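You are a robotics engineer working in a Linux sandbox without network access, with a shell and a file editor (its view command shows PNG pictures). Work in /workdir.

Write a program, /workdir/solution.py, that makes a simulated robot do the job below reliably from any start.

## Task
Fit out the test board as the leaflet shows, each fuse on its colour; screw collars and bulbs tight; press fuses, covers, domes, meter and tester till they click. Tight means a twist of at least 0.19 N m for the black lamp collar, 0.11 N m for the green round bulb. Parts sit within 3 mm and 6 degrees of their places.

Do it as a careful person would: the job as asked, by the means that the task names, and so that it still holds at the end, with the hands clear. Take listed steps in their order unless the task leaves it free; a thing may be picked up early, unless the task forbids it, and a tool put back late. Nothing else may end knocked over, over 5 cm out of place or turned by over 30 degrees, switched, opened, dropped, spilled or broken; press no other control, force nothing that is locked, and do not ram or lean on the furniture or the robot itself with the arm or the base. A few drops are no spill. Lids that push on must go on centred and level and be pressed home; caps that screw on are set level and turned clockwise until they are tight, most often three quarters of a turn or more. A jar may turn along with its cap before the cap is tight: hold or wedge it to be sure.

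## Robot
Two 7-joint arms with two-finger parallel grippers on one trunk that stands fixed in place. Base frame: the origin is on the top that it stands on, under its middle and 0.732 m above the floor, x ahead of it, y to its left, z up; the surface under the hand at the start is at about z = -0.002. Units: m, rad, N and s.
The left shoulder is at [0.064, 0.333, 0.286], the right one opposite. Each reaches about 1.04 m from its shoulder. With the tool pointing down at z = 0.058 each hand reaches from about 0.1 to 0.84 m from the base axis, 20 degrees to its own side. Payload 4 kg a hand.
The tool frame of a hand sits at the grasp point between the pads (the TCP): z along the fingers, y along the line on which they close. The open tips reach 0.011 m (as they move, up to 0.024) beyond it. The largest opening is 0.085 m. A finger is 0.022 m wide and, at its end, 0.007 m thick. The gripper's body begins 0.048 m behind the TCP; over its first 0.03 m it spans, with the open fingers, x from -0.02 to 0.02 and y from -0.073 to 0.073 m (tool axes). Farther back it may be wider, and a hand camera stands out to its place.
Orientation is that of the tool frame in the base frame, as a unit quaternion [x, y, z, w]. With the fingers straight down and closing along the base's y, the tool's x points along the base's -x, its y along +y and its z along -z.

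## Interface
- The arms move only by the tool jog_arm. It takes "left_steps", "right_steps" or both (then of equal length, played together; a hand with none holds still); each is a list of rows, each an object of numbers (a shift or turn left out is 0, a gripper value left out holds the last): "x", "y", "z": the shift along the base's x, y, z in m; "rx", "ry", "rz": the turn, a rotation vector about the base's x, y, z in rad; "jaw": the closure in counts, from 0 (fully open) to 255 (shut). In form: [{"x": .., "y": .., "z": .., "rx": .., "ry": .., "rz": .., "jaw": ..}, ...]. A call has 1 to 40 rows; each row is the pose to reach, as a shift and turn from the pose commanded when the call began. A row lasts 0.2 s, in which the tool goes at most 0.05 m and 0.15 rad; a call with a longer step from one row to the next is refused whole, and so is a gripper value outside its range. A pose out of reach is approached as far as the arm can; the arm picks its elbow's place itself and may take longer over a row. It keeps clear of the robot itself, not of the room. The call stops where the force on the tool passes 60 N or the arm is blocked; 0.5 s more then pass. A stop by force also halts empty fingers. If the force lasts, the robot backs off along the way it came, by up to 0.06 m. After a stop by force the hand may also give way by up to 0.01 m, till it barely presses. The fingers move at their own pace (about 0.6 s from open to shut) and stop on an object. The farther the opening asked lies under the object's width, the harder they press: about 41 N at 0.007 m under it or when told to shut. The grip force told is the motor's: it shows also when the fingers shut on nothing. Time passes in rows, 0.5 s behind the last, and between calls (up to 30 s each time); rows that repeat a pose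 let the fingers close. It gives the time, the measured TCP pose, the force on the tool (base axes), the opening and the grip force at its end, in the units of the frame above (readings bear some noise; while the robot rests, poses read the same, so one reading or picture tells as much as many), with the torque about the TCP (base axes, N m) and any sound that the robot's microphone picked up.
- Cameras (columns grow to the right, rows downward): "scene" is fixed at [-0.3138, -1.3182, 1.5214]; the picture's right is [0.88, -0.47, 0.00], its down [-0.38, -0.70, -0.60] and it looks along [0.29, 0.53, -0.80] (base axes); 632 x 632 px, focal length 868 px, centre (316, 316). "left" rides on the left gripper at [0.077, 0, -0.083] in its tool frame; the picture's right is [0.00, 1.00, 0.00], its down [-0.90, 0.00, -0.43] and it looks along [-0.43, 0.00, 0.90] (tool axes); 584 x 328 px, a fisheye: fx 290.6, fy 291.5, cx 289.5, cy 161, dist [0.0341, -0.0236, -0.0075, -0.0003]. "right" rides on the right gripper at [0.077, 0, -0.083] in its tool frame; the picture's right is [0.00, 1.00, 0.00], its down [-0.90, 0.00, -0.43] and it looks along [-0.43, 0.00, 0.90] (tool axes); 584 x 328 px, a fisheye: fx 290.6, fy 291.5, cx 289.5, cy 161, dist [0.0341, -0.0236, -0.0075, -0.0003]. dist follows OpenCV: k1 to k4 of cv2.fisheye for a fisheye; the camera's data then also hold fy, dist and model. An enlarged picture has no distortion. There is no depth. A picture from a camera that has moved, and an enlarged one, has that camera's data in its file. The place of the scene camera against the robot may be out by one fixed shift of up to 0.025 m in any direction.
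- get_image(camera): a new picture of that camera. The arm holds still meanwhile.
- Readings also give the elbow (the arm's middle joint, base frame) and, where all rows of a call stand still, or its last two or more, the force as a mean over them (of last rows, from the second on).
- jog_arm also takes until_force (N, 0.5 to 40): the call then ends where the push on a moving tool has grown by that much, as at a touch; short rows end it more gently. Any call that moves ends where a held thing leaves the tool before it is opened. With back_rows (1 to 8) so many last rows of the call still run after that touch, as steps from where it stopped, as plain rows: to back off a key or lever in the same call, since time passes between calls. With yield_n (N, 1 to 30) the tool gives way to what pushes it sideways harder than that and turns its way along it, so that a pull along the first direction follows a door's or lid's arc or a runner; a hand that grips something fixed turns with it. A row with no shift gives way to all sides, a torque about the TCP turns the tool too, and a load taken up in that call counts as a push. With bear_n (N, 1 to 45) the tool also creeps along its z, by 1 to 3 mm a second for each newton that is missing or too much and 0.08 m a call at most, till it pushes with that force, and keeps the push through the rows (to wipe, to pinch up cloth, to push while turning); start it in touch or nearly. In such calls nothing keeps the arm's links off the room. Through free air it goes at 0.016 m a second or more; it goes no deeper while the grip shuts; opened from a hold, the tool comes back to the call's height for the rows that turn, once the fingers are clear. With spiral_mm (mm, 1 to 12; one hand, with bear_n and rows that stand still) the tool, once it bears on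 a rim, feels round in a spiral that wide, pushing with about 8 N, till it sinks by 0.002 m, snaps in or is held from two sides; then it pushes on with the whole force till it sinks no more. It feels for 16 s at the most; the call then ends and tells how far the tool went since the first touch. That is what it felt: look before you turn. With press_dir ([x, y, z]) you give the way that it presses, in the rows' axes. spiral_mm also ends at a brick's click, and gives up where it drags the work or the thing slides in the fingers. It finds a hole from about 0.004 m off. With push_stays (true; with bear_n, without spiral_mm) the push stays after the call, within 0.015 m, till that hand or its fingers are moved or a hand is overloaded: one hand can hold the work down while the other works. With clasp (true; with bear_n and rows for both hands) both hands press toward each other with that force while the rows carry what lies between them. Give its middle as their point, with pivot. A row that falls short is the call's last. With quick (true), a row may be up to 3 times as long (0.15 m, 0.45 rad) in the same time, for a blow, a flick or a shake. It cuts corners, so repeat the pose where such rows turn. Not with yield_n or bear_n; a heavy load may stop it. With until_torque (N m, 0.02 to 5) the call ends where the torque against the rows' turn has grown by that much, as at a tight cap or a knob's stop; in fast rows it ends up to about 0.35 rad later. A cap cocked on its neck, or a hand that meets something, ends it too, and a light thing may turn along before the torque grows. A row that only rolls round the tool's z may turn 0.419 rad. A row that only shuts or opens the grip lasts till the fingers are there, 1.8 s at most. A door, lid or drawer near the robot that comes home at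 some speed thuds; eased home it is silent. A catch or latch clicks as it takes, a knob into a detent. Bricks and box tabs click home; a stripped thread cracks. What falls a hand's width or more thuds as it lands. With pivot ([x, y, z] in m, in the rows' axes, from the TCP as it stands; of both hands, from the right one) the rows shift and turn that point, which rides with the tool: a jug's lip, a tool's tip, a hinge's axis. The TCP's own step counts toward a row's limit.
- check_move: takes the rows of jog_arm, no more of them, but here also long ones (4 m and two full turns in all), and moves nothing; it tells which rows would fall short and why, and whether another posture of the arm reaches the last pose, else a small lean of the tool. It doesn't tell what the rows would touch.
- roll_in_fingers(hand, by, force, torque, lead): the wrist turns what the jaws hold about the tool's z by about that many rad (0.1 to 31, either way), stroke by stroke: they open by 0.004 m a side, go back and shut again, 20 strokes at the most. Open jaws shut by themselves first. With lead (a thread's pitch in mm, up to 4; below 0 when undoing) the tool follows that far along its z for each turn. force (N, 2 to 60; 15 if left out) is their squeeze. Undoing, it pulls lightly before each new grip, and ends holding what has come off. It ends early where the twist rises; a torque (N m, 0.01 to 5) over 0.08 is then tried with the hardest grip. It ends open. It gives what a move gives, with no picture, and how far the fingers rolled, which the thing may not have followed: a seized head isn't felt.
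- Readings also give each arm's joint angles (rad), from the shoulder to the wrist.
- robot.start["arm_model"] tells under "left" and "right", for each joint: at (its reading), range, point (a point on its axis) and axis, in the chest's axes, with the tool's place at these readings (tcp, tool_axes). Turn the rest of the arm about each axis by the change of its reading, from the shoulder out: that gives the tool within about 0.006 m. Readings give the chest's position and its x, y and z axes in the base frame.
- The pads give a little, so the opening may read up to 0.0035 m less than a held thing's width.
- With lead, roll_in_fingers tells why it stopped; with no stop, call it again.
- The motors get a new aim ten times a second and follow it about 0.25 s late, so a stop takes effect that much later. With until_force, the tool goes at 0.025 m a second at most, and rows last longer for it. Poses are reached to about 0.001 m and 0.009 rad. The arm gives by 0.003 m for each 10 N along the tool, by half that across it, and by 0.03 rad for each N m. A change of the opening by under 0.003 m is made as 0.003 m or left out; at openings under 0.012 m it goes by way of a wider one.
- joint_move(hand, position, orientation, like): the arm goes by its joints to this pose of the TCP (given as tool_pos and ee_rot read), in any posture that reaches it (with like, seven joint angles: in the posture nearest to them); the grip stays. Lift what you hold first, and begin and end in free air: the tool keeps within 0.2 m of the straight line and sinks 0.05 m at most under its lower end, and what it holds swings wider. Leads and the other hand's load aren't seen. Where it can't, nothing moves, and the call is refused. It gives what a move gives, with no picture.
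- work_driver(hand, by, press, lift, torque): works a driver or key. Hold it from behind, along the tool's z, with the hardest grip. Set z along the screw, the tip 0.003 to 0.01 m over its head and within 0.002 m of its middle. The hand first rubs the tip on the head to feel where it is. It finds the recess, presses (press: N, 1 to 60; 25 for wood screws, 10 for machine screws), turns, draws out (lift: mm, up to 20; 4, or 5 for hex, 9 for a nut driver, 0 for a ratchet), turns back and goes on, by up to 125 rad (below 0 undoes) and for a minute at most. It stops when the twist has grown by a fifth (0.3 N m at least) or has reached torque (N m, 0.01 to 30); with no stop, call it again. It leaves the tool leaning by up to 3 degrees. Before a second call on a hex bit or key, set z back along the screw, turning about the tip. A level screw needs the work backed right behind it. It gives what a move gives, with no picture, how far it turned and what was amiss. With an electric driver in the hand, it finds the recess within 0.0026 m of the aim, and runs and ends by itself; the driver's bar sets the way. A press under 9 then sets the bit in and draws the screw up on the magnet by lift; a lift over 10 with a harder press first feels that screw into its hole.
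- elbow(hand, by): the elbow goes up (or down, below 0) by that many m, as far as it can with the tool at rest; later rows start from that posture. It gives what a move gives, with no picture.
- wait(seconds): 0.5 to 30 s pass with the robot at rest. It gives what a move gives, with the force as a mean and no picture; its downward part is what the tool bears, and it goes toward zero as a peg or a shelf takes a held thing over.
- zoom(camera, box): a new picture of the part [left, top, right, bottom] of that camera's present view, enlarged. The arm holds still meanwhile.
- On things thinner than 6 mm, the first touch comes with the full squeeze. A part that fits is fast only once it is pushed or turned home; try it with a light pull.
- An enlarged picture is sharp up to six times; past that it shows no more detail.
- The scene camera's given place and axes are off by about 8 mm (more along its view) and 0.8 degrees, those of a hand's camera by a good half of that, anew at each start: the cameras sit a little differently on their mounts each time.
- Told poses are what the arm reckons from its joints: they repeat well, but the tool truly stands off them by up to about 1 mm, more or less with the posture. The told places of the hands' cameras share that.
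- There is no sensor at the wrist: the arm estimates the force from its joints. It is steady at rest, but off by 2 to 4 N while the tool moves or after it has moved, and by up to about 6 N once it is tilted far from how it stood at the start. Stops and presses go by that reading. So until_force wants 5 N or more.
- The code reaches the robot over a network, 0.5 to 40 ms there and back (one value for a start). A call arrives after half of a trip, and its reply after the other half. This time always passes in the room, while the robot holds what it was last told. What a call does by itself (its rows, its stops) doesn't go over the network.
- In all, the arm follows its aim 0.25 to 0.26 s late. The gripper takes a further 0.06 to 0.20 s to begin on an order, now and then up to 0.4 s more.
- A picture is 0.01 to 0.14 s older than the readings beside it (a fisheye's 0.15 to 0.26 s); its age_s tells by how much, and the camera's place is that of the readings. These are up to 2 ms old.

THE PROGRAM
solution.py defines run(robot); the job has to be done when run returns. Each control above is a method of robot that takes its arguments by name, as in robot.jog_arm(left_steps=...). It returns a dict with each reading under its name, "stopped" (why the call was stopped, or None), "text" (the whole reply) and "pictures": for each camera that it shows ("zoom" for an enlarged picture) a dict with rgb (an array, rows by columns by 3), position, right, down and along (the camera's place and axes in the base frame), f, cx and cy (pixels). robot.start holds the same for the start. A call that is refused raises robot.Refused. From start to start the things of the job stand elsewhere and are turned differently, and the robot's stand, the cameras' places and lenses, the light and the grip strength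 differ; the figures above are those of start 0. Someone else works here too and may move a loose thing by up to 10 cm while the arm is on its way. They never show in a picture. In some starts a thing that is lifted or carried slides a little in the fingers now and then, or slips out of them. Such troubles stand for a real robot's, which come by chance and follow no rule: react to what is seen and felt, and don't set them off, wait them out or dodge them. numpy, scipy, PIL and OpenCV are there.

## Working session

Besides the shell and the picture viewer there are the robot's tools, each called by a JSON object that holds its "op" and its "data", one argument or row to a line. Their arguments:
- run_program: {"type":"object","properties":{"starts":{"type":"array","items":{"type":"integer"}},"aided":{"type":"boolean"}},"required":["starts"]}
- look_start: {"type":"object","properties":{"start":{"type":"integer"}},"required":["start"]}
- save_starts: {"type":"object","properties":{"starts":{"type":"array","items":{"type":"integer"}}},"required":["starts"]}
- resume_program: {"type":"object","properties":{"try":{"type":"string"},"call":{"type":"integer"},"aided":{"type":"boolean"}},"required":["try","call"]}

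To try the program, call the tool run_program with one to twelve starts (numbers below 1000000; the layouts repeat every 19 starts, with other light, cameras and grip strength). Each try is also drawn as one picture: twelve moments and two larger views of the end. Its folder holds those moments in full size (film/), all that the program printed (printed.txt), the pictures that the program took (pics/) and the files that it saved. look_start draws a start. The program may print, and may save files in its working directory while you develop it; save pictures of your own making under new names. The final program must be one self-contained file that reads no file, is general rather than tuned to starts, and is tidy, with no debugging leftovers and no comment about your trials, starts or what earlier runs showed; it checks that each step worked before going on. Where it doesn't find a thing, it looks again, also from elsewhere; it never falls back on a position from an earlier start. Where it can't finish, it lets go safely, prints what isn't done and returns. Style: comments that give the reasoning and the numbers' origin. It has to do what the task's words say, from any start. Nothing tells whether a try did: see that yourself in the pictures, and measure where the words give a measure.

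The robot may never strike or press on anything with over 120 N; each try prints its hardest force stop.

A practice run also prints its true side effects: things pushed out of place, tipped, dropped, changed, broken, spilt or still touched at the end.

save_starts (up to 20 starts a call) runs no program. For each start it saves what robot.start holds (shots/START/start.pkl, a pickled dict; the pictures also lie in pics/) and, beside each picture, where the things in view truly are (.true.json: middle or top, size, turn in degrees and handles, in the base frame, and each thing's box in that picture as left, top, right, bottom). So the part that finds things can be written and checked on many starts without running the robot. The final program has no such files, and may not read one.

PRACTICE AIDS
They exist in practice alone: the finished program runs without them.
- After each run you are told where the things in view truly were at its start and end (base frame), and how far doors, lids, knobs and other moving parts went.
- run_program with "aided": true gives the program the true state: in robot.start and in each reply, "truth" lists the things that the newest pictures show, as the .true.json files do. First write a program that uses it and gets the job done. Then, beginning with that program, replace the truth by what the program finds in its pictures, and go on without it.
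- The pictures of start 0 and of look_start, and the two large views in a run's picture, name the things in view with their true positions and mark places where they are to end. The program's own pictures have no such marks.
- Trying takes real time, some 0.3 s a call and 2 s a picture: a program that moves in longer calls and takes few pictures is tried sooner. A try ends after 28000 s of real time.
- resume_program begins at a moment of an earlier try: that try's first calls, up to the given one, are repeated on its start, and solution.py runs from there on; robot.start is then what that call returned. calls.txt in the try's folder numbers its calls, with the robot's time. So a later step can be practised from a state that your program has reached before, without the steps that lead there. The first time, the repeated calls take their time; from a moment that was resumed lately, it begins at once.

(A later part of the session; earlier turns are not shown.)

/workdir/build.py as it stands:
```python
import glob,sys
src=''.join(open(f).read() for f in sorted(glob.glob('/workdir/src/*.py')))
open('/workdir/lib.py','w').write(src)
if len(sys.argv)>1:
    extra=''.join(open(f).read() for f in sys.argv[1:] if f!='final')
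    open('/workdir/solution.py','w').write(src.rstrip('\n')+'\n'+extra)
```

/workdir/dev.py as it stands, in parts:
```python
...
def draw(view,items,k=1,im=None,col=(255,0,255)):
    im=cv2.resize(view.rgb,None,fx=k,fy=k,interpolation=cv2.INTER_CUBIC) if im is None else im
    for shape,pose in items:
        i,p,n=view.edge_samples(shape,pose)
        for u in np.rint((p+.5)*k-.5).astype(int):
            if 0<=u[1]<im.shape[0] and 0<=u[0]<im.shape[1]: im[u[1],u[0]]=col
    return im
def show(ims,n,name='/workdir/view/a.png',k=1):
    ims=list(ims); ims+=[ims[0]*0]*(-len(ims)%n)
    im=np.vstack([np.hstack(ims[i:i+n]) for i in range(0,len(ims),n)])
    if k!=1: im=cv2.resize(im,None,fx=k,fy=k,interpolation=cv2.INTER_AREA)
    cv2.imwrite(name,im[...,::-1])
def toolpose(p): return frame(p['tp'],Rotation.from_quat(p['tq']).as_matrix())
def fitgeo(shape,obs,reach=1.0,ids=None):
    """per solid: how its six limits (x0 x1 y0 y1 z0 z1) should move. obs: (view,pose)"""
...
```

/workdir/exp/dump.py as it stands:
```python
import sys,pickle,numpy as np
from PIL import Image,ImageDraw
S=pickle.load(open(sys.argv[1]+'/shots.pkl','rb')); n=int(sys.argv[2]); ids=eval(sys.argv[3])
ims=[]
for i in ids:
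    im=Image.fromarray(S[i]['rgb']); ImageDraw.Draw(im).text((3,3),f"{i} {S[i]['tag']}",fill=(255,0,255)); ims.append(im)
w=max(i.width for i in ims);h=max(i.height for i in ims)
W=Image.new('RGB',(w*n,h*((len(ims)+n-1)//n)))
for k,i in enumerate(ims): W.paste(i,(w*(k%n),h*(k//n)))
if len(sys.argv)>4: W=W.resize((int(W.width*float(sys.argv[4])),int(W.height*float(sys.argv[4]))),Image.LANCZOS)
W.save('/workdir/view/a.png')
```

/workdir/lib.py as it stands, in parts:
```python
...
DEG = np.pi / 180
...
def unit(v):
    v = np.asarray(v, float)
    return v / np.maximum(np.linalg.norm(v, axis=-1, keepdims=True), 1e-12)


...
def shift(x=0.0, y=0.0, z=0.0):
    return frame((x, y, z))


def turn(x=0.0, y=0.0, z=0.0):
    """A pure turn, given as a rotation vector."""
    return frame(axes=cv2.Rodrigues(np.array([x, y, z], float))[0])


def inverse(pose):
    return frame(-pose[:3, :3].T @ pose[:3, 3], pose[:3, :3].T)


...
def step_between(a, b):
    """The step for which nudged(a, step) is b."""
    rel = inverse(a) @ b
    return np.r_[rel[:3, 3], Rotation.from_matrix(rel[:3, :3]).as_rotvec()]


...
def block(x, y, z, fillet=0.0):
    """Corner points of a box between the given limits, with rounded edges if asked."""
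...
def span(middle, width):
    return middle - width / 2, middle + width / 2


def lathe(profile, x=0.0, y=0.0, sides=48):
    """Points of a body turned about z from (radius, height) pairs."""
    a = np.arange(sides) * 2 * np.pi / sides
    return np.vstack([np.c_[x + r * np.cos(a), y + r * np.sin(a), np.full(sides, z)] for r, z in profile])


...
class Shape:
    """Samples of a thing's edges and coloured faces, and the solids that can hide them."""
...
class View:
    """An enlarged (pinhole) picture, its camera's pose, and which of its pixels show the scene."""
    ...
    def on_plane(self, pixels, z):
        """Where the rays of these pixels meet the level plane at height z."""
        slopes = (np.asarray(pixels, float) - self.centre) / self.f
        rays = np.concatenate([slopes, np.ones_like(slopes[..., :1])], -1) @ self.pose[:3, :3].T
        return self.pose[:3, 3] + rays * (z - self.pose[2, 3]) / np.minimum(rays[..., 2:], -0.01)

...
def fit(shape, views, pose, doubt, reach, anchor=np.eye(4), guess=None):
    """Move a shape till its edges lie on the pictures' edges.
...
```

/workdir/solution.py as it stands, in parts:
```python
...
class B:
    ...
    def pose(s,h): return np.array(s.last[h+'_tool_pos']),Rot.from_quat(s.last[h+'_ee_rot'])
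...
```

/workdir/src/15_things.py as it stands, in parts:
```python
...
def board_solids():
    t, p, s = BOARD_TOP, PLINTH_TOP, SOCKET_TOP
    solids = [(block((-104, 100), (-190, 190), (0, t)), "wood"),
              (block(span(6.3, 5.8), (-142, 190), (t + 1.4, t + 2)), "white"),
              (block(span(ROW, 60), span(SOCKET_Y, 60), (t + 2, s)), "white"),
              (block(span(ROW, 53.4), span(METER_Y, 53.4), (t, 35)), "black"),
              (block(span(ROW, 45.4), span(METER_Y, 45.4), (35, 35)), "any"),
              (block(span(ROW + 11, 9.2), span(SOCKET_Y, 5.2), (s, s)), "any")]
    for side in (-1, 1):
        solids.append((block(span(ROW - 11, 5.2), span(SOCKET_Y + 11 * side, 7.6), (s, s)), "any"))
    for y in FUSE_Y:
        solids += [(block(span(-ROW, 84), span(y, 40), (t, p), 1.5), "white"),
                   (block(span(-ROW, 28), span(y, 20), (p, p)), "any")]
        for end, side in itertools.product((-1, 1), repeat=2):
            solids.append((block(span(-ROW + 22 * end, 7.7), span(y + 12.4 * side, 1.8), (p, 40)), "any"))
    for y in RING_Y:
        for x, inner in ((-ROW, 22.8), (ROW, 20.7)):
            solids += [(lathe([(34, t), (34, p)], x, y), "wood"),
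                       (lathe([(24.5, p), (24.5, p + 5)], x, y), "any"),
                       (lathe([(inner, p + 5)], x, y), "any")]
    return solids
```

```bash
cd /workdir; python3 - <<'E'
s=open('src/15_things.py').read()
s=s.replace("(-104, 100), (-190, 190)","(-108.5, 100), (-190, 188.5)").replace("[(34, t), (34, p)]","[(34, t), (34, p - 1), (33, p)]")
s+='''
def lying(points, height):
    """A turned body laid along x, its axis at this height."""
    return points[:, [2, 0, 1]] + (0, 0, height)


def fuse_solids(colour):
    return [(lying(lathe([(10.4, -16), (10.4, 16)]), 10.7), colour),
            (lying(lathe([(10.7, 16), (10.7, 29)]), 10.7), "steel"),
            (lying(lathe([(10.7, -29), (10.7, -16)]), 10.7), "steel")]


def cover_solids():
    return [(block(span(0, 76), span(0, 36), (0, 31), 1.2), "white"),
            (lathe([(3, 31)], 26), "any"), (lathe([(3, 31)], -26), "any")]


def switch_solids():
    return [(lathe([(21, 0), (21, 14.5), (19.5, 16)]), "white"),
            (lathe([(5.5, 16), (5.5, 26)]), "brass"), (lathe([(2.5, 26), (2.5, 36), (1.2, 40)]), "brass")]


def dome_solids():
    return [(lathe([(28.5, 0), (28.5, 10)]), "brown"), (lathe([(28.5, 10), (26, 21)]), "brown"),
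            (lathe([(26, 21), (16, 24), (6.5, 25)]), "brown"), (lathe([(6.5, 25)]), "black")]


def meter_solids():
    return [(block(span(0, 44), span(0, 44), (0, 20), 1.2), "black"),
            (block(span(0, 50), span(0, 50), (20, 32), 1.5), "black"),
            (block((-10, 22), span(0, 44), (32, 32)), "white")]


def tester_solids():
    solids = [(block(span(0, 46), span(0, 46), (20, 46), 2.5), "orange"),
              (block(span(11, 8), span(0, 4), (0, 20)), "brass")]
    for side in (-1, 1):
        solids.append((block(span(-11, 4), span(11 * side, 6.4), (4, 20)), "brass"))
    return solids + [(lathe([(3.3, 46)], 10, y), "red") for y in (-11, 0, 11)]


def holder_solids():
    return [(lathe([(20, 0), (20, 4)]), "white"), (lathe([(17, 4), (17, 30)]), "white"),
            (lathe([(14.2, 30)]), "any")]


def collar_solids():
    return [(lathe([(28.5, 0), (28.5, 12)]), "black"), (lathe([(28.5, 12), (21, 16)]), "black"),
            (lathe([(21, 16), (21, 29)]), "black"), (lathe([(17.5, 29)]), "any")]


def bulb_solids():
    globe = [(22.5 * np.cos(a), 54 + 22.5 * np.sin(a)) for a in np.linspace(-25, 88, 14) * DEG]
    return [(lathe([(5, 0), (11, 5)]), "steel"), (lathe([(13, 5), (13, 25)]), "steel"), (lathe([(13, 25), globe[0]]), "white"),
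            (lathe(globe), "green")]


def rack_solids():
    return [(block(span(0, 190), span(0, 56), (0, 24)), "any"), (block(span(-65, 32), span(0, 32), (24, 24)), "any"),
            (lathe([(14.5, 24)]), "any"), (lathe([(14.5, 24)], 65), "any")]

'''
open('src/15_things.py','w').write(s)
E
cat > exp/geo_parts.py <<'E'
import sys; sys.path.insert(0,'/workdir')
from dev import *
S=pickle.load(open('runs/006_start4/shots.pkl','rb')); M=pickle.load(open('exp/mount4.pkl','rb'))
z=-.006
def P(x,y,yaw=0): return shift(x,y,z)@turn(z=(yaw+90)*DEG)
T={'fuse':(fuse_solids('blue'),P(.208,.212,-14)),'cover':(cover_solids(),P(.307,.198,73)),'switch':(switch_solids(),P(.471,.079)),'dome':(dome_solids(),P(.455,.236)),
'collar':(collar_solids(),P(.485,-.182)),'meter':(meter_solids(),P(.537,-.286,147)),'holder':(holder_solids(),P(.44,-.49)),
'tester':(tester_solids(),shift(.16,-.405,.016)@turn(z=29*DEG)@turn(y=-9*DEG)@shift(z=-.023)),
'bulb':(bulb_solids(),shift(.176,-.283,z+.0225)@turn(z=28*DEG)@turn(y=-78*DEG)@shift(z=-.054)),'rack':(rack_solids(),shift(.40,-.398,z)@turn(z=18*DEG))}
ims=[]
for name in sys.argv[2:]:
    sol,P0=T[name]; sh=Shape(sol,.5); V=[View(p,M[p['hand']]) for p in S if p['tag']==name]
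    if name=='bulb':
        g=V[0].rgb.astype(int); m=np.argwhere((g[...,1]>g[...,0]*1.5))[:,::-1]; c=V[0].on_plane(np.array([462.,195]),z+.0225); e=V[0].on_plane(np.array([190.,155]),z+.012)
        P0=shift(*c)@turn(z=np.arctan2(*(e-c)[1::-1]))@turn(y=-78*DEG)@shift(z=-.054)
    if name=='rack':
        c=V[0].on_plane(np.array([192.,325]),z+.024); e=V[0].on_plane(np.array([293.,226]),z+.024); P0=shift(*c[:2],z)@turn(z=np.arctan2(*(c-e)[1::-1]))
    d=[.003,.003,.0002,.002,.002,.05] if name!='bulb' else [.003,.003,.003,.1,.1,.001]
    P1,s=fit(sh,V,P0,d,.003)
    print(name,step_between(P0,P1)*1e3,s)
    obs=[(v,fit(sh,[v],P1,[.0002]*3+[.001]*3,.001)[0]) for v in V]
    fitgeo(sh,obs,float(sys.argv[1]))
    ims.append(draw(obs[len(obs)//2][0],[(sh,obs[len(obs)//2][1])]))
show(ims,min(3,len(ims)))
E
python3 exp/geo_parts.py 1.5 fuse cover meter holder; python3 exp/geo_parts.py 1.5 switch dome collar tester bulb rack
```

```text
fuse [-1.1   0.92  0.01 -0.05 -0.64 -6.39] 0.8175959587097168
 0 mid   -0.05   -0.04 size   32.10   21.42 z   0.30  21.17 d [-0.1   0.   -0.35  0.27  0.    0.07] n 186 sup 0.97
 1 mid   22.42    0.03 size   12.21   21.82 z  -0.31  21.91 d [ 0.32 -0.47 -0.18  0.24 -0.31  0.51] n 251 sup 0.91
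 2 mid  -22.10    0.08 size   12.15   21.88 z  -0.60  21.39 d [ 0.82 -0.03 -0.16  0.32 -0.6  -0.01] n 193 sup 0.97
cover [0.23 0.08 0.12 3.26 1.37 1.66] 0.9682156443595886
 0 mid   -0.01    0.00 size   75.83   36.00 z  -0.02  31.01 d [ 0.07 -0.1  -0.    0.   -0.02  0.01] n 1571 sup 0.97
 1 mid   25.94   -0.04 size    5.94    5.80 z  30.40  31.41 d [-0.03 -0.09  0.06 -0.13 -0.    0.31] n 119 sup 0.97
 2 mid  -26.04    0.12 size    5.96    5.83 z  30.40  31.28 d [-0.02 -0.07  0.2   0.03 -0.    0.18] n 101 sup 0.96
meter [-0.2  -0.92  0.5  -1.18  0.6  -9.26] 0.8784428834915161
 0 mid   -0.13    0.01 size   43.62   43.87 z   0.49  19.64 d [ 0.06 -0.32  0.08 -0.05  0.49 -0.36] n 439 sup 0.93
 1 mid   -0.06    0.01 size   49.89   49.96 z  18.41  31.93 d [-0.01 -0.12  0.03 -0.01 -1.59 -0.07] n 1273 sup 0.93
 2 mid    6.10    0.01 size   31.80   44.17 z  31.40  32.41 d [ 0.2  -0.   -0.07  0.1   0.    0.31] n 914 sup 1.00
holder [ 1.04 -0.12  0.65 -0.11 -2.01 11.88] 0.7642855048179626
 0 mid   -0.05    0.05 size   40.05   40.14 z   1.03   4.03 d [-0.07 -0.02 -0.01  0.12  1.03  0.03] n 754 sup 0.98
 1 mid    0.05    0.04 size   34.44   34.47 z   1.26  29.98 d [-0.17  0.27 -0.19  0.27 -2.74 -0.02] n 1034 sup 0.83
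 2 mid    0.02    0.08 size   27.47   27.43 z  29.40  28.85 d [ 0.48 -0.45  0.56 -0.4  -0.   -1.25] n 540 sup 0.99
switch [0.5  0.6  0.83 0.32 0.34 3.39] 0.8639979958534241
 0 mid    0.01   -0.00 size   42.03   42.02 z  -0.72  16.05 d [-0.01  0.02 -0.02  0.01 -0.72  0.05] n 1816 sup 0.90
 1 mid   -0.02   -0.01 size   11.98   11.91 z  16.11  25.93 d [-0.51  0.47 -0.46  0.44  0.11 -0.07] n 332 sup 0.96
 2 mid   -0.02   -0.03 size    5.20    5.10 z  27.02  38.89 d [-0.12  0.08 -0.08  0.02  1.02 -1.11] n 234 sup 0.91
dome [-0.45  0.59  0.09 -0.18 -1.1  -7.2 ] 0.7602373361587524
 0 mid    0.62   -0.00 size   56.09   56.87 z   0.31   8.65 d [ 1.08  0.16  0.06 -0.07  0.31 -1.35] n 1141 sup 0.64
 1 mid   -0.01   -0.00 size   57.07   56.99 z   9.59  20.98 d [-0.04  0.02  0.   -0.01 -0.41 -0.02] n 1791 sup 0.79
 2 mid   -0.03    0.00 size   52.01   51.97 z  20.97  25.00 d [-0.04 -0.03  0.02 -0.01 -0.03  0.  ] n 990 sup 0.99
 3 mid   -0.03    0.00 size   13.72   13.73 z  24.40  24.99 d [-0.39  0.33 -0.36  0.37  0.   -0.11] n 264 sup 0.98
collar [ 0.52  0.24  0.67 -1.92 -4.47 -8.48] 0.6591874361038208
 0 mid    0.02   -0.01 size   57.04   57.04 z  -0.03  11.99 d [-0.    0.04 -0.03  0.01 -0.03 -0.01] n 1266 sup 0.91
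 1 mid    0.02   -0.01 size   57.05   57.06 z  11.99  16.00 d [-0.    0.04 -0.04  0.02 -0.01  0.  ] n 847 sup 0.99
 2 mid    0.10   -0.05 size   44.01   44.09 z  15.93  28.90 d [-0.9   1.11 -1.09  1.   -0.07 -0.1 ] n 1180 sup 0.97
 3 mid    0.13   -0.05 size   35.87   35.91 z  28.40  28.90 d [-0.3   0.57 -0.5   0.41 -0.   -0.2 ] n 664 sup 0.99
tester [ 0.36  1.42 -0.4  -0.01  1.04  1.34] 0.7269079685211182
 0 mid    0.06   -0.19 size   45.58   44.06 z  19.73  45.43 d [ 0.27 -0.15  0.79 -1.16 -0.27 -0.57] n 449 sup 0.86
 1 mid   10.92    0.29 size    7.49    3.43 z   0.56  20.00 d [ 0.18 -0.33  0.57  0.    0.56  0.  ] n 25 sup 1.00
 2 mid  -11.07  -11.42 size    4.02    7.23 z   3.18  20.00 d [-0.08 -0.06 -0.83  0.   -0.82 -0.  ] n 46 sup 0.98
 4 mid   10.46  -11.37 size    6.73    7.94 z  45.40  45.31 d [ 0.4   0.52 -1.04  0.3  -0.   -0.79] n 43 sup 1.00
 5 mid   10.37   -0.12 size    7.04    7.97 z  45.40  45.93 d [ 0.15  0.59 -0.8   0.57 -0.   -0.17] n 47 sup 1.00
 6 mid   10.36   11.10 size    6.79    8.00 z  45.40  46.54 d [ 0.27  0.45 -0.6   0.8   0.    0.44] n 41 sup 1.00
bulb [  0.35  -0.03  -2.2  -17.77  10.28   0.07] 0.6560066938400269
 0 mid    0.94   -0.16 size   19.07   20.22 z   1.38   7.05 d [ 2.41 -0.52  0.73 -1.05  1.38  2.05] n 229 sup 0.59
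 1 mid    0.44   -0.08 size   25.43   25.85 z   6.50  23.65 d [ 0.72  0.15 -0.01 -0.16  1.5  -1.35] n 669 sup 0.52
 2 mid    0.36   -0.07 size   40.32   39.58 z  24.65  44.54 d [ 0.59  0.13  0.53 -0.67 -0.35  0.05] n 778 sup 0.66
 3 mid    0.11   -0.08 size   45.17   44.31 z  44.51  76.59 d [ 0.03  0.2   0.26 -0.42  0.02  0.1 ] n 881 sup 0.97
rack [-5.22 -4.23  1.84 -6.3   2.02 -7.39] 0.44471997022628784
 0 mid   -0.91   -0.67 size  188.70   54.65 z   1.73  24.09 d [-0.25 -1.56  0.01 -1.34  1.73  0.09] n 3859 sup 0.57
 1 mid  -63.22    5.03 size   34.29   32.48 z  23.40  24.07 d [ 0.64  2.93  4.79  5.27  0.   -0.03] n 771 sup 0.75
 2 mid    3.88    4.28 size   27.58   25.50 z  23.40  24.76 d [ 4.59  3.17  6.03  2.53 -0.    0.66] n 541 sup 0.18
 3 mid   61.26   -0.35 size   26.57   26.99 z  23.40  31.10 d [-2.52 -4.95  0.65 -1.36  0.    7.  ] n 545 sup 0.23
```

View /workdir/view/a.png

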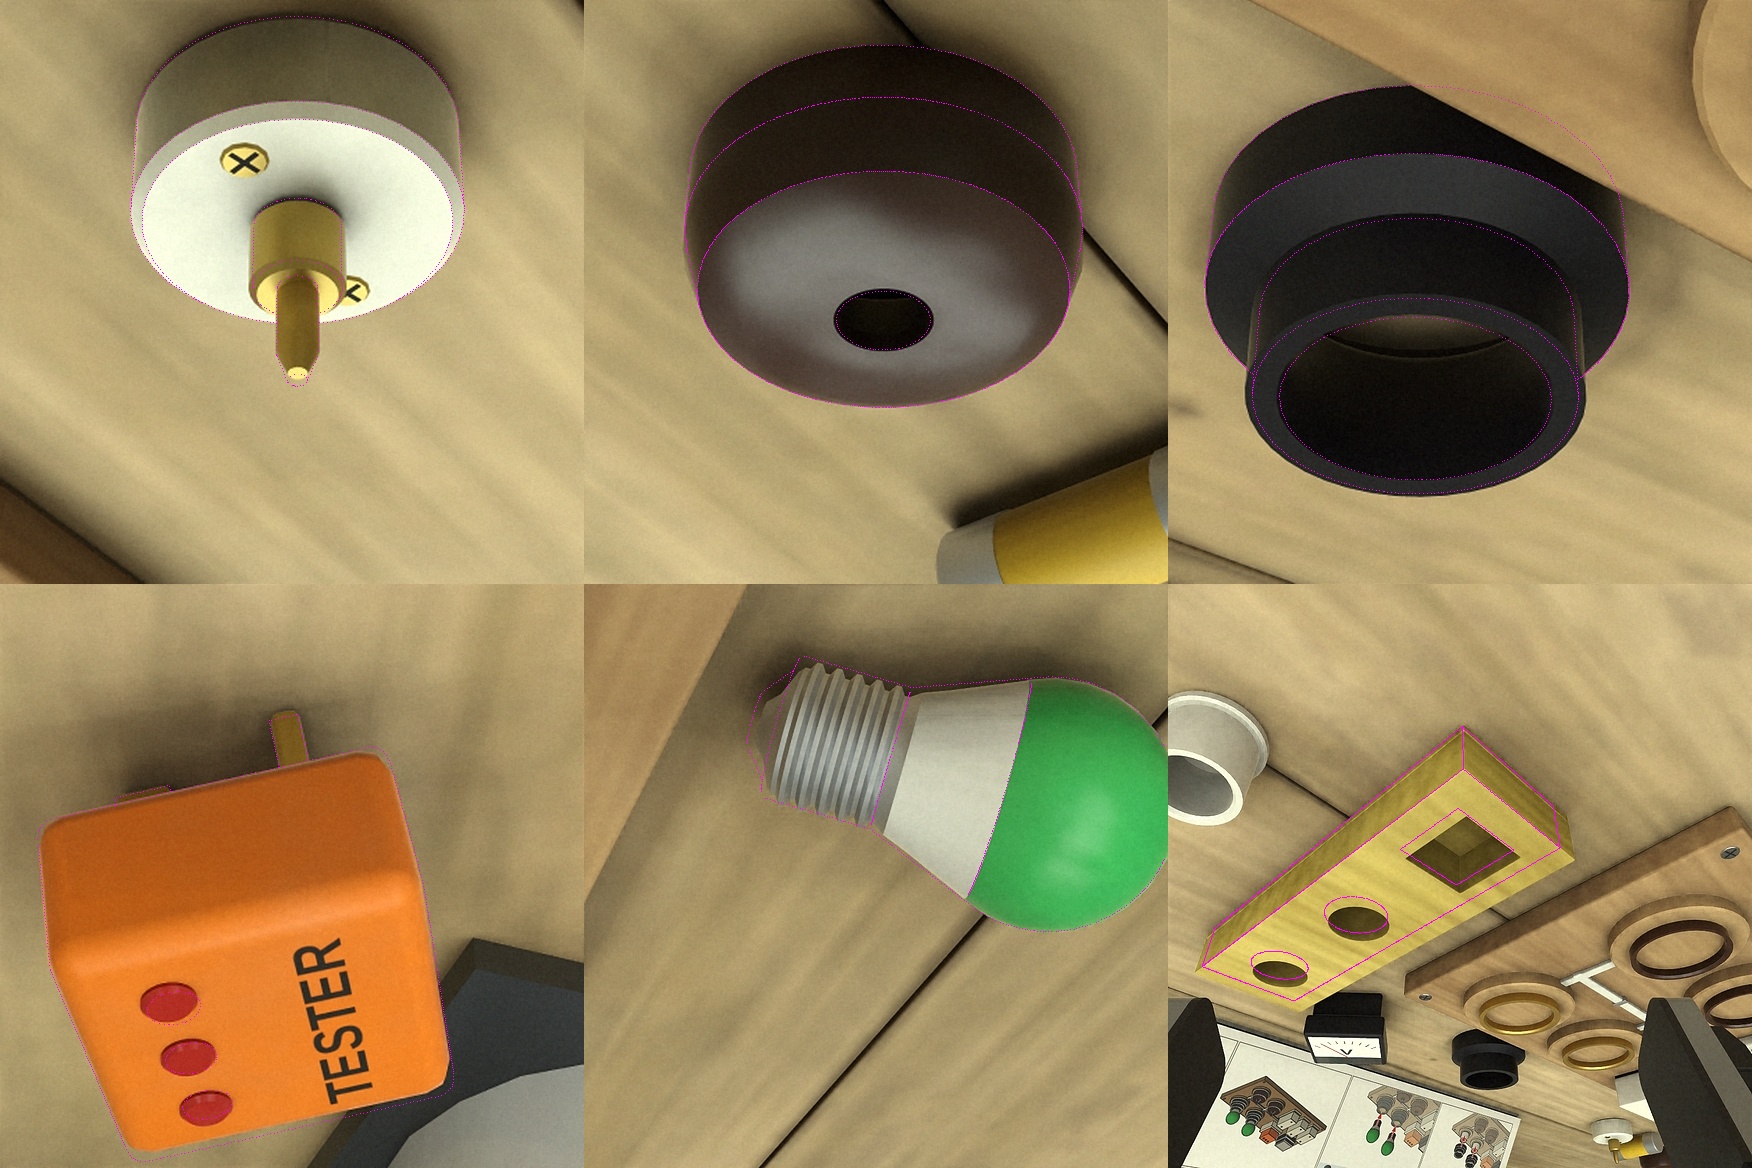

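```bash
cd /workdir; python3 - <<'E'
s=open('src/15_things.py').read()
i=s.index("def fuse_solids")
s=s[:i]+'''def fuse_solids(colour):
    return [(lying(lathe([(10.6, -16), (10.6, 16)]), 10.7), colour),
            (lying(lathe([(10.8, 16), (10.8, 28), (9.9, 29)]), 10.7), "steel"),
            (lying(lathe([(10.8, -16), (10.8, -28), (9.9, -29)]), 10.7), "steel")]


def cover_solids():
    return [(block(span(0, 76), span(0, 36), (0, 31), 1.2), "white"),
            (lathe([(3, 31.2)], 26), "any"), (lathe([(3, 31.2)], -26), "any")]


def switch_solids():
    return [(lathe([(21, 0), (21, 14.5), (19.5, 16)]), "white"),
            (lathe([(6, 16), (6, 25), (5, 26)]), "brass"),
            (lathe([(2.5, 26), (2.5, 35), (1.2, 39)]), "brass")]


def dome_solids():
    return [(lathe([(28.5, 0), (28.5, 10), (26, 21), (16, 24), (6.9, 25)]), "brown"),
            (lathe([(6.9, 25)]), "any")]


def meter_solids():
    return [(block(span(0, 44), span(0, 44), (0, 20), 1.4), "black"),
            (block(span(0, 50), span(0, 50), (19, 32), 1.5), "black"),
            (block((-9.8, 22), span(0, 44), (32.3, 32.3)), "white")]


def tester_solids():
    solids = [(block(span(0, 46), span(0, 46), (20, 46), 3.5), "orange"),
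              (block(span(11, 8), span(0, 4), (0, 20)), "any")]
    for side in (-1, 1):
        solids.append((block(span(-11, 4), span(11 * side, 6.4), (3.2, 20)), "any"))
    return solids + [(lathe([(3.5, 46)], 10, y), "red") for y in (-11, 0, 11)]


def holder_solids():
    return [(lathe([(19, 0), (20, 1), (20, 4)]), "white"),
            (lathe([(17.5, 4), (17.5, 29), (16.5, 30)]), "white"),
            (lathe([(14.7, 30)]), "any")]


def collar_solids():
    return [(lathe([(28.5, 0), (28.5, 12), (22, 15.5)]), "black"),
            (lathe([(22, 15.5), (22, 29)]), "black"), (lathe([(18, 29)]), "any")]


GLOBE_Z, GLOBE_R = 52.5, 22.5


def bulb_solids():
    globe = [(GLOBE_R * np.cos(a), GLOBE_Z + GLOBE_R * np.sin(a)) for a in np.linspace(-25, 88, 14) * DEG]
    return [(lathe([(4, 0), (12.3, 6), (12.3, 25.5)]), "steel"),
            (lathe([(13, 25.5), globe[0]]), "white"), (lathe(globe), "green")]


RACK_TOP, RACK_HOLES = 24.0, (0.0, 66.0)


def rack_solids():
    return [(block(span(0, 198), span(0, 66), (0, RACK_TOP)), "any"),
            (block(span(-66, 34), span(0, 34), (RACK_TOP, RACK_TOP)), "any")] + [
        (lathe([(14.5, RACK_TOP)], x), "any") for x in RACK_HOLES]

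'''
open('src/15_things.py','w').write(s)
s=open('exp/geo_parts.py').read().replace('-.054','-.0525').replace("    P1,s=fit","    if name=='rack': d[2]=.003\n    P1,s=fit")
open('exp/geo_parts.py','w').write(s)
E
python3 exp/geo_parts.py 1.5 holder tester bulb rack; cp view/a.png view/b.png
cat > exp/geo_fing.py <<'E'
import sys; sys.path.insert(0,'/workdir')
from dev import *
S=pickle.load(open('runs/006_start4/shots.pkl','rb')); M=pickle.load(open('exp/mount4.pkl','rb'))
sh=Shape([(block((-11,11),span(sg*46.1,7),(-26,11)),'any') for sg in(-1,1)],.5)
ims=[]
for ks in (range(10),range(10,17)):
    obs=[(View(S[3*k],M[S[3*k]['hand']]),toolpose(S[3*k])) for k in ks]
    print(np.array([step_between(np.eye(4),inverse(T)@v.told) for v,T in obs]).mean(0)*1e3,np.array([step_between(np.eye(4),inverse(T)@v.told) for v,T in obs]).std(0)*1e3)
    fitgeo(sh,obs,1.5)
    v=obs[0][0]; v.rgb=(255*(np.median([o[0].rgb for o in obs],0)/255)**.6).astype(np.uint8)
    ims.append(draw(v,[(sh,obs[0][1])],3)[1100:])
show(ims,1)
E
python3 exp/geo_fing.py
```

```text
holder [ 0.88  0.01  0.68 -1.75 -2.81 28.45] 0.6071135401725769
 0 mid    0.01    0.02 size   40.49   40.17 z   0.33   1.28 d [-0.24  0.25 -0.06  0.11  0.33 -2.72] n 714 sup 0.91
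 1 mid    0.10   -0.12 size   34.42   34.46 z   1.16  31.00 d [ 0.39 -0.19  0.15 -0.39 -2.84  1.  ] n 1617 sup 0.60
 2 mid    0.09   -0.13 size   27.54   27.46 z  29.40  28.69 d [ 1.02 -0.84  0.84 -1.11  0.   -1.41] n 555 sup 0.93
tester [ 0.44  0.73 -0.46 -0.54  0.86  1.18] 0.8858002424240112
 0 mid    0.01    0.06 size   45.72   44.48 z  19.78  46.13 d [ 0.15 -0.13  0.82 -0.7  -0.22  0.13] n 445 sup 0.92
 1 mid   10.78    0.47 size    7.38    3.06 z   0.91  20.00 d [ 0.09 -0.53  0.94 -0.    0.91  0.  ] n 28 sup 0.89
 2 mid  -11.17  -11.04 size    4.05    6.49 z   3.11  20.00 d [-0.2  -0.14 -0.09  0.   -0.09  0.  ] n 50 sup 0.88
 4 mid   10.36  -11.20 size    7.01    7.87 z  45.40  45.72 d [ 0.35  0.36 -0.63  0.24 -0.   -0.38] n 45 sup 1.00
 5 mid   10.25    0.05 size    6.99    7.96 z  45.40  46.34 d [ 0.25  0.24 -0.43  0.53 -0.    0.24] n 47 sup 1.00
 6 mid   10.23   11.26 size    6.51    8.05 z  45.40  46.94 d [ 0.48 -0.01 -0.27  0.78  0.    0.84] n 43 sup 1.00
bulb [  0.45   0.07  -2.13 -16.25  10.03   0.  ] 0.8564229607582092
 0 mid    0.70   -0.25 size   25.55   25.94 z  -0.28  25.86 d [ 0.23  1.18 -0.92  0.42 -0.28  0.36] n 762 sup 0.59
 1 mid    0.29   -0.06 size   40.65   40.31 z  25.82  42.92 d [ 0.36  0.23  0.18 -0.3   0.32 -0.07] n 769 sup 0.88
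 2 mid    0.05   -0.09 size   45.22   44.31 z  42.94  75.03 d [-0.07  0.16  0.25 -0.44 -0.05  0.05] n 879 sup 0.96
rack [-0.82  0.61  2.67 -3.37 -2.53 -7.72] 0.7687181234359741
 0 mid   -0.25   -0.03 size  198.10   65.82 z   1.52  24.05 d [-0.3  -0.2   0.06 -0.11  1.52  0.05] n 4042 sup 0.89
 1 mid  -67.42   -0.03 size   34.13   32.20 z  23.40  24.17 d [-1.49 -1.35  0.87 -0.93  0.    0.07] n 819 sup 0.98
 2 mid    0.58    0.08 size   28.46   28.54 z  23.40  23.89 d [ 0.85  0.31  0.31 -0.15 -0.   -0.21] n 541 sup 0.98
 3 mid   68.83    0.49 size   28.32   28.30 z  23.40  23.26 d [ 3.17  2.5   0.84  0.14 -0.   -0.84] n 549 sup 0.65
[  77.25   -0.52  -83.11 -349.04 -348.86 1541.82] [0.13 0.18 0.17 0.84 0.76 0.47]
 0 mid   -0.56  -46.27 size   24.48    5.00 z -25.25  13.20 d [-1.81  0.68  0.83 -1.17  0.75  2.2 ] n 2870 sup 0.77
 1 mid   -1.78   46.90 size   25.60    5.13 z -26.35  14.39 d [-3.59  0.02  1.73 -0.14 -0.35  3.39] n 3661 sup 0.67
[  78.09   -1.04  -82.94 -348.52 -348.29 1541.38] [0.08 0.19 0.16 1.12 0.72 0.84]
 0 mid   -0.43  -45.95 size   24.89    4.95 z -25.16  12.92 d [-1.87  1.02  1.18 -0.88  0.84  1.92] n 2772 sup 0.58
 1 mid   -0.20   46.00 size   24.43    5.03 z -25.35  12.71 d [-1.42  1.01  0.89 -1.08  0.65  1.71] n 2772 sup 0.70
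```

View /workdir/view/a.png

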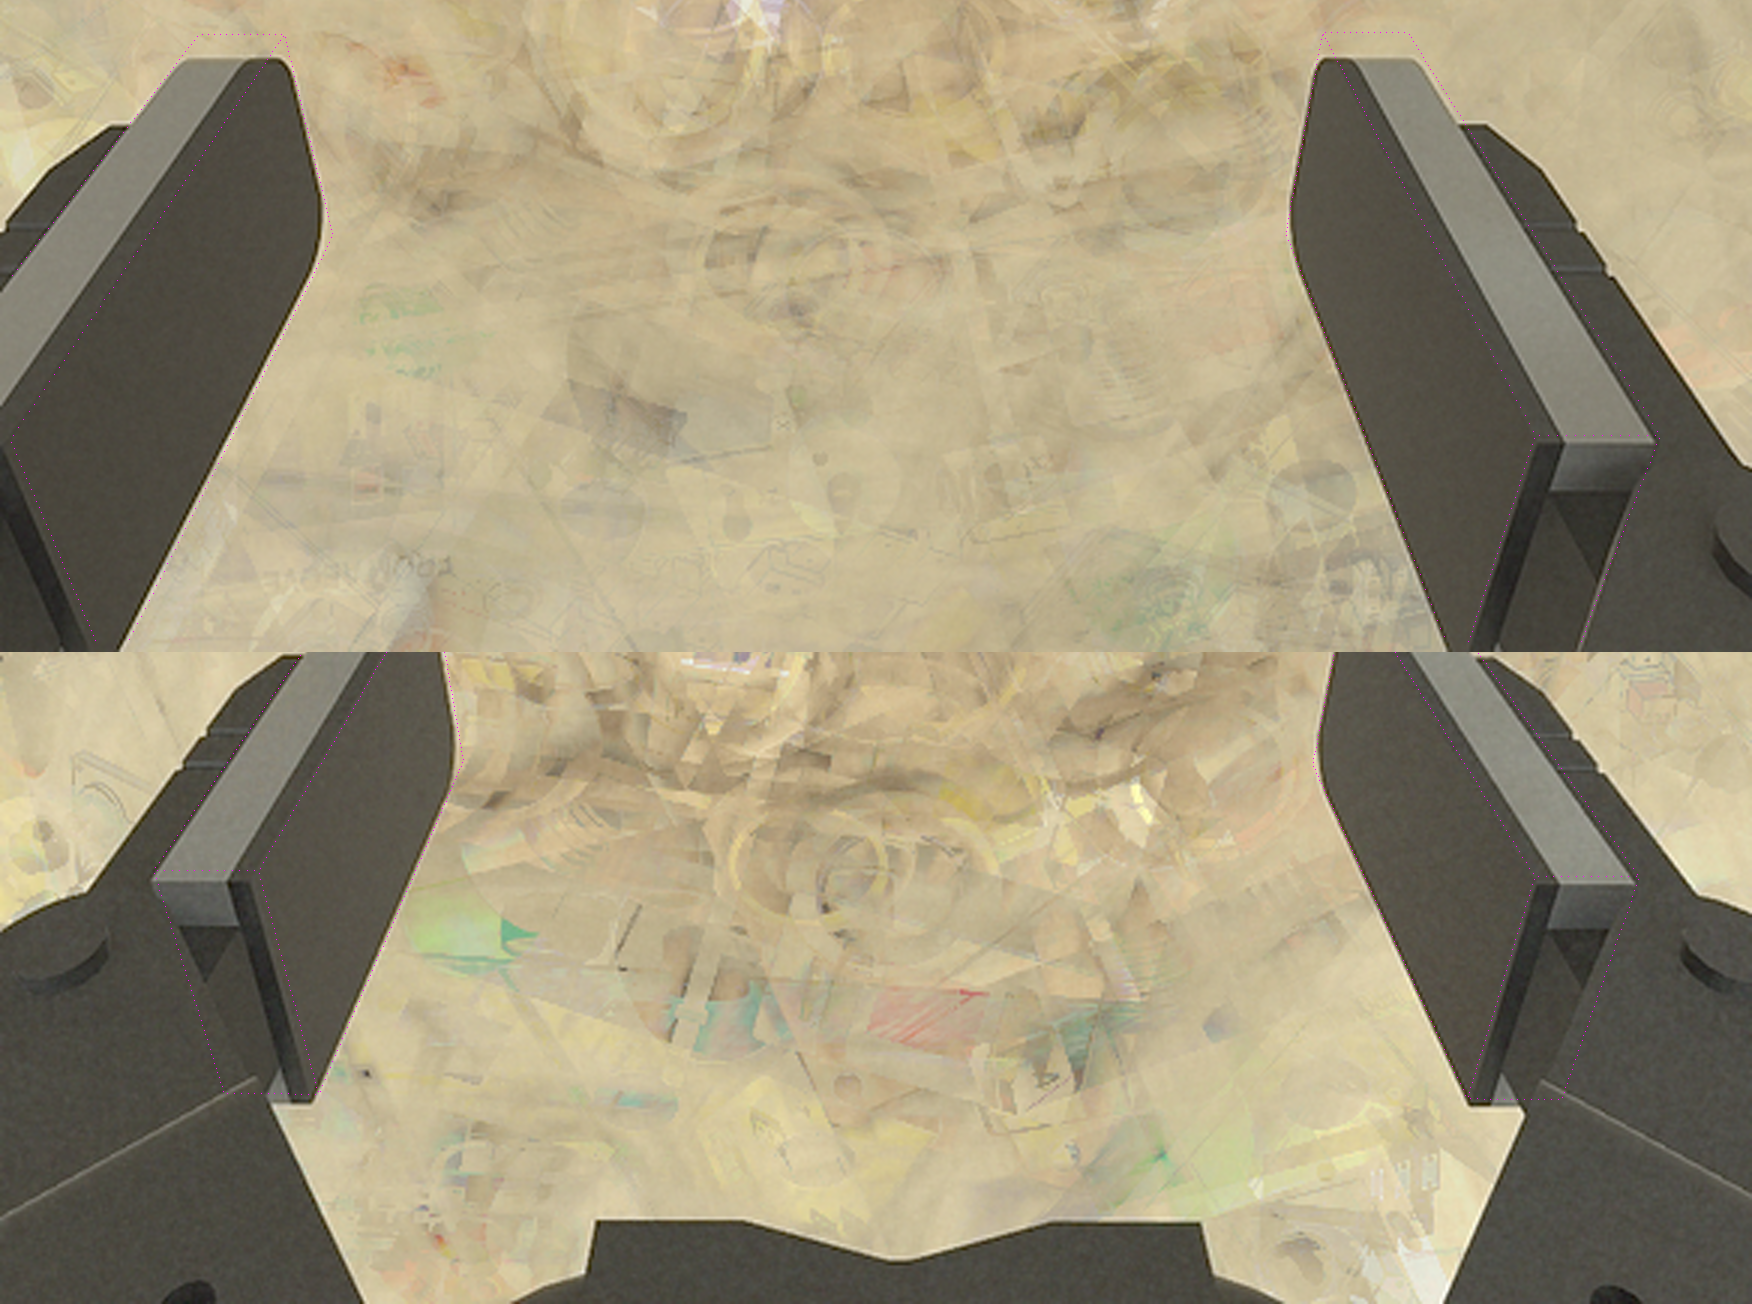

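```bash
cd /workdir; python3 - <<'E'
s=open('src/15_things.py').read()
s=s.replace("""(lathe([(19, 0), (20, 1), (20, 4)]), "white"),
            (lathe([(17.5, 4), (17.5, 29), (16.5, 30)]), "white"),
            (lathe([(14.7, 30)]), "any")]""","""(lathe([(20, 0), (20, 3)]), "white"), (lathe([(17.25, 3), (17.25, 30)]), "white"),
            (lathe([(15.2, 30)]), "any")]""")
s=s.replace("span(0, 46), span(0, 46), (20, 46), 3.5","span(0, 46), span(0, 45), (20, 46), 3.5").replace("[(3.5, 46)], 10, y","[(3.9, 46.2)], 10, y")
s=s.replace("24.0, (0.0, 66.0)","26.0, (0.8, 68.8)").replace("span(-66, 34), span(0, 34)","span(-67.2, 34), span(0, 32)").replace("(14.5, RACK","(14.2, RACK")
s+='''
def pad_solids():
    """The open fingers' pads in the tool frame: a dark lining on a grey plate, rounded at the tip."""
    rim = [(side * (6 + 5 * np.cos(a)), 6 + 5 * np.sin(a)) for side in (-1, 1) for a in np.arange(0, 91, 15) * DEG]
    rim += [(-11, -26.5), (11, -26.5)]
    return [(np.array([(x, side * y, z) for x, z in rim for y in layer]), "any")
            for side in (-1, 1) for layer in ((42.7, 43.7), (43.7, 49.2))]

'''
open('src/15_things.py','w').write(s)
E
python3 exp/geo_parts.py .7 holder rack
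cat > exp/geo_fing.py <<'E'
import sys; sys.path.insert(0,'/workdir')
from dev import *
S=pickle.load(open('runs/006_start4/shots.pkl','rb')); M=pickle.load(open('exp/mount4.pkl','rb'))
sh=Shape(pad_solids(),.5)
for ks in (range(10),range(10,17)):
    obs=[]; R=[]
    for k in ks:
        v=View(S[3*k],M[S[3*k]['hand']]); T=toolpose(S[3*k]); P,s=fit(sh,[v],T,[.002]*3+[.01]*3,.001)
        P,s=fit(sh,[v],P,[.002]*3+[.01]*3,.0003)
        R.append(np.r_[step_between(T,P)*1e3,s]); obs.append((v,P))
    print(np.mean(R,0),np.std(R,0))
    fitgeo(sh,obs,.4)
E
python3 exp/geo_fing.py
```

```text
holder [ 1.08 -0.09  0.72  1.1  -0.07  0.2 ] 0.7672367095947266
 0 mid   -0.08    0.02 size   40.08   40.13 z   0.24   3.80 d [-0.11 -0.04 -0.05  0.08  0.24  0.8 ] n 705 sup 0.99
 1 mid   -0.05    0.01 size   34.57   34.56 z   3.08  29.88 d [-0.08 -0.02 -0.02  0.04  0.08 -0.12] n 1049 sup 0.81
 2 mid   -0.07    0.02 size   29.96   29.99 z  29.40  29.93 d [ 0.15 -0.29  0.23 -0.18 -0.   -0.17] n 577 sup 0.60
rack [-1.08  0.76  0.57 -0.79 -0.53 -7.51] 0.8992645740509033
 0 mid    0.57   -0.03 size  199.31   65.90 z   0.60  25.95 d [-0.08  1.22  0.02 -0.08  0.6  -0.05] n 4066 sup 0.88
 1 mid  -67.18   -0.05 size   34.19   32.22 z  25.40  26.06 d [-0.08  0.11 -0.16  0.06  0.   -0.04] n 795 sup 1.00
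 2 mid    0.92    0.02 size   28.52   28.57 z  25.40  25.94 d [ 0.06  0.18 -0.06  0.11  0.   -0.16] n 536 sup 1.00
 3 mid   69.19    0.26 size   28.45   28.58 z  25.40  25.61 d [ 0.37  0.42  0.17  0.35  0.   -0.49] n 525 sup 0.66
[ 0.51  0.21 -0.35  2.48 -2.76  5.7   0.89] [0.1  0.19 0.13 5.58 2.92 5.   0.04]
 0 mid   -2.59  -44.89 size   22.77    1.56 z -24.64  14.04 d [-2.98 -2.21 -1.97 -1.41  1.86  3.04] n 2986 sup 0.88
 1 mid   -1.17  -48.14 size   20.20    5.16 z -24.74  13.54 d [-0.27 -2.07 -1.52 -1.86  1.76  2.54] n 1504 sup 0.95
 2 mid   -3.79   45.17 size   22.97    1.59 z -23.80  15.30 d [-4.28 -3.31  1.68  2.27  2.7   4.3 ] n 3257 sup 0.84
 3 mid   -2.35   48.94 size   19.03    5.36 z -23.49  15.88 d [-0.87 -3.84  2.57  2.42  3.01  4.88] n 2395 sup 0.92
[ 0.24  0.03 -0.59  0.81 -3.82 -1.59  0.88] [0.12 0.16 0.12 2.   1.14 2.11 0.02]
 0 mid   -0.44  -43.49 size   22.00    1.55 z -25.82  11.71 d [-0.44 -0.43 -0.56 -0.01  0.68  0.71] n 2425 sup 0.95
 1 mid   -0.20  -46.69 size   21.77    5.04 z -25.97  11.45 d [-0.08 -0.31 -0.01 -0.47  0.53  0.45] n 1841 sup 0.81
 2 mid   -0.25   43.38 size   21.93    1.55 z -25.97  11.39 d [-0.21 -0.29 -0.09  0.46  0.53  0.39] n 2443 sup 0.93
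 3 mid   -0.20   46.64 size   21.87    5.04 z -26.03  11.43 d [-0.13 -0.26  0.43 -0.04  0.47  0.43] n 1841 sup 0.81
```

```bash
cd /workdir; python3 - <<'E'
s=open('src/15_things.py').read()
s=s.replace("(20, 0), (20, 3)]","(20, 0), (20, 4)]").replace("(17.25, 3)","(17.25, 4)").replace("(15.2, 30)","(15, 30)")
s=s.replace("(0.8, 68.8)","(0.0, 68.0)").replace("span(-67.2, 34)","span(-68, 34)").replace("span(0, 198)","span(0, 200)")
s=s.replace("6 + 5 * np.sin(a)","5.5 + 5 * np.sin(a)").replace("-26.5","-27").replace("((42.7, 43.7), (43.7, 49.2))","((42.65, 44.2), (44.2, 49.2))")
open('src/15_things.py','w').write(s)
E
cat > /tmp/t.py <<'E'
import sys; sys.path.insert(0,'/workdir')
from dev import *
S=pickle.load(open('runs/004_start4/shots.pkl','rb')); M=pickle.load(open('exp/mount4.pkl','rb'))
def sc(s): return View(pickle.load(open(f'shots/{s}/start.pkl','rb'))['pictures']['scene'])
def tri(obs):
    A=np.zeros((3,3));b=np.zeros(3)
    for s,u in obs:
        v=sc(s); d=unit(v.pose[:3,:3]@np.r_[(np.array(u)-v.centre)/v.f,1]); Q=np.eye(3)-np.outer(d,d); A+=Q; b+=Q@v.pose[:3,3]
    return np.linalg.solve(A,b)*1e3
print('pole foot on plate',tri([(0,(155,242)),(2,(1477-1264,326)),(3,(88,842-632)),(4,(1072-632,1116-632)),(5,(1728-1264,953-632)),(6,(162,255)),(9,(182,972-632)),(11,(1684-1264,1090-632))]))
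print('disc',tri([(0,(124,250)),(2,(1448-1264,328)),(3,(53,848-632)),(4,(1103-632,1168-632)),(5,(1757-1264,962-632)),(6,(132,261)),(9,(150,989-632)),(11,(1731-1264,1127-632))]))
print('drum',tri([(0,(165,275)),(2,(1481-1264,364)),(3,(99,880-632)),(5,(1723-1264,985-632)),(6,(174,292)),(9,(190,1017-632)),(11,(1672-1264,1125-632))]))
print('knee',tri([(2,(1406-1264,72)),(5,(1836-1264,745-632)),(9,(51,690-632)),(13,(680-632,105))]))
print('cam',tri([(2,(1424-1264,30)),(5,(1833-1264,693-632)),(13,(703-632,45))]))
print('plate front end',tri([(0,(188,230)),(2,(1505-1264,323)),(3,(120,833-632)),(4,(1040-632,1068-632)),(5,(1706-1264,943-632)),(6,(200,245)),(11,(1645-1264,1063-632))]))
v=View(S[5],M['right'])
for n,u,z in (('rplate',[(1357-1168,785-584),(1399-1168,785-584),(1399-1168,744-584)],.004),('lplate',[(1628-1168,785-584),(1672-1168,785-584),(1628-1168,742-584)],.004)): print(n,v.on_plane(np.array(u),z)*1e3)
E
python3 /tmp/t.py
```

```text
pole foot on plate [ -5.48 -10.81  98.26]
disc [-79.83  -7.91 101.42]
drum [ -1.23 -11.83 -14.44]
knee [-156.64   -1.51  735.37]
cam [-119.22  -19.31  831.81]
plate front end [ 66.79 -10.93  98.3 ]
rplate [[ 118.84 -379.27    4.  ]
 [ 119.34 -278.24    4.  ]
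 [  21.18 -277.61    4.  ]]
lplate [[122.04 271.86   4.  ]
 [122.55 377.42   4.  ]
 [ 19.2  271.77   4.  ]]
```

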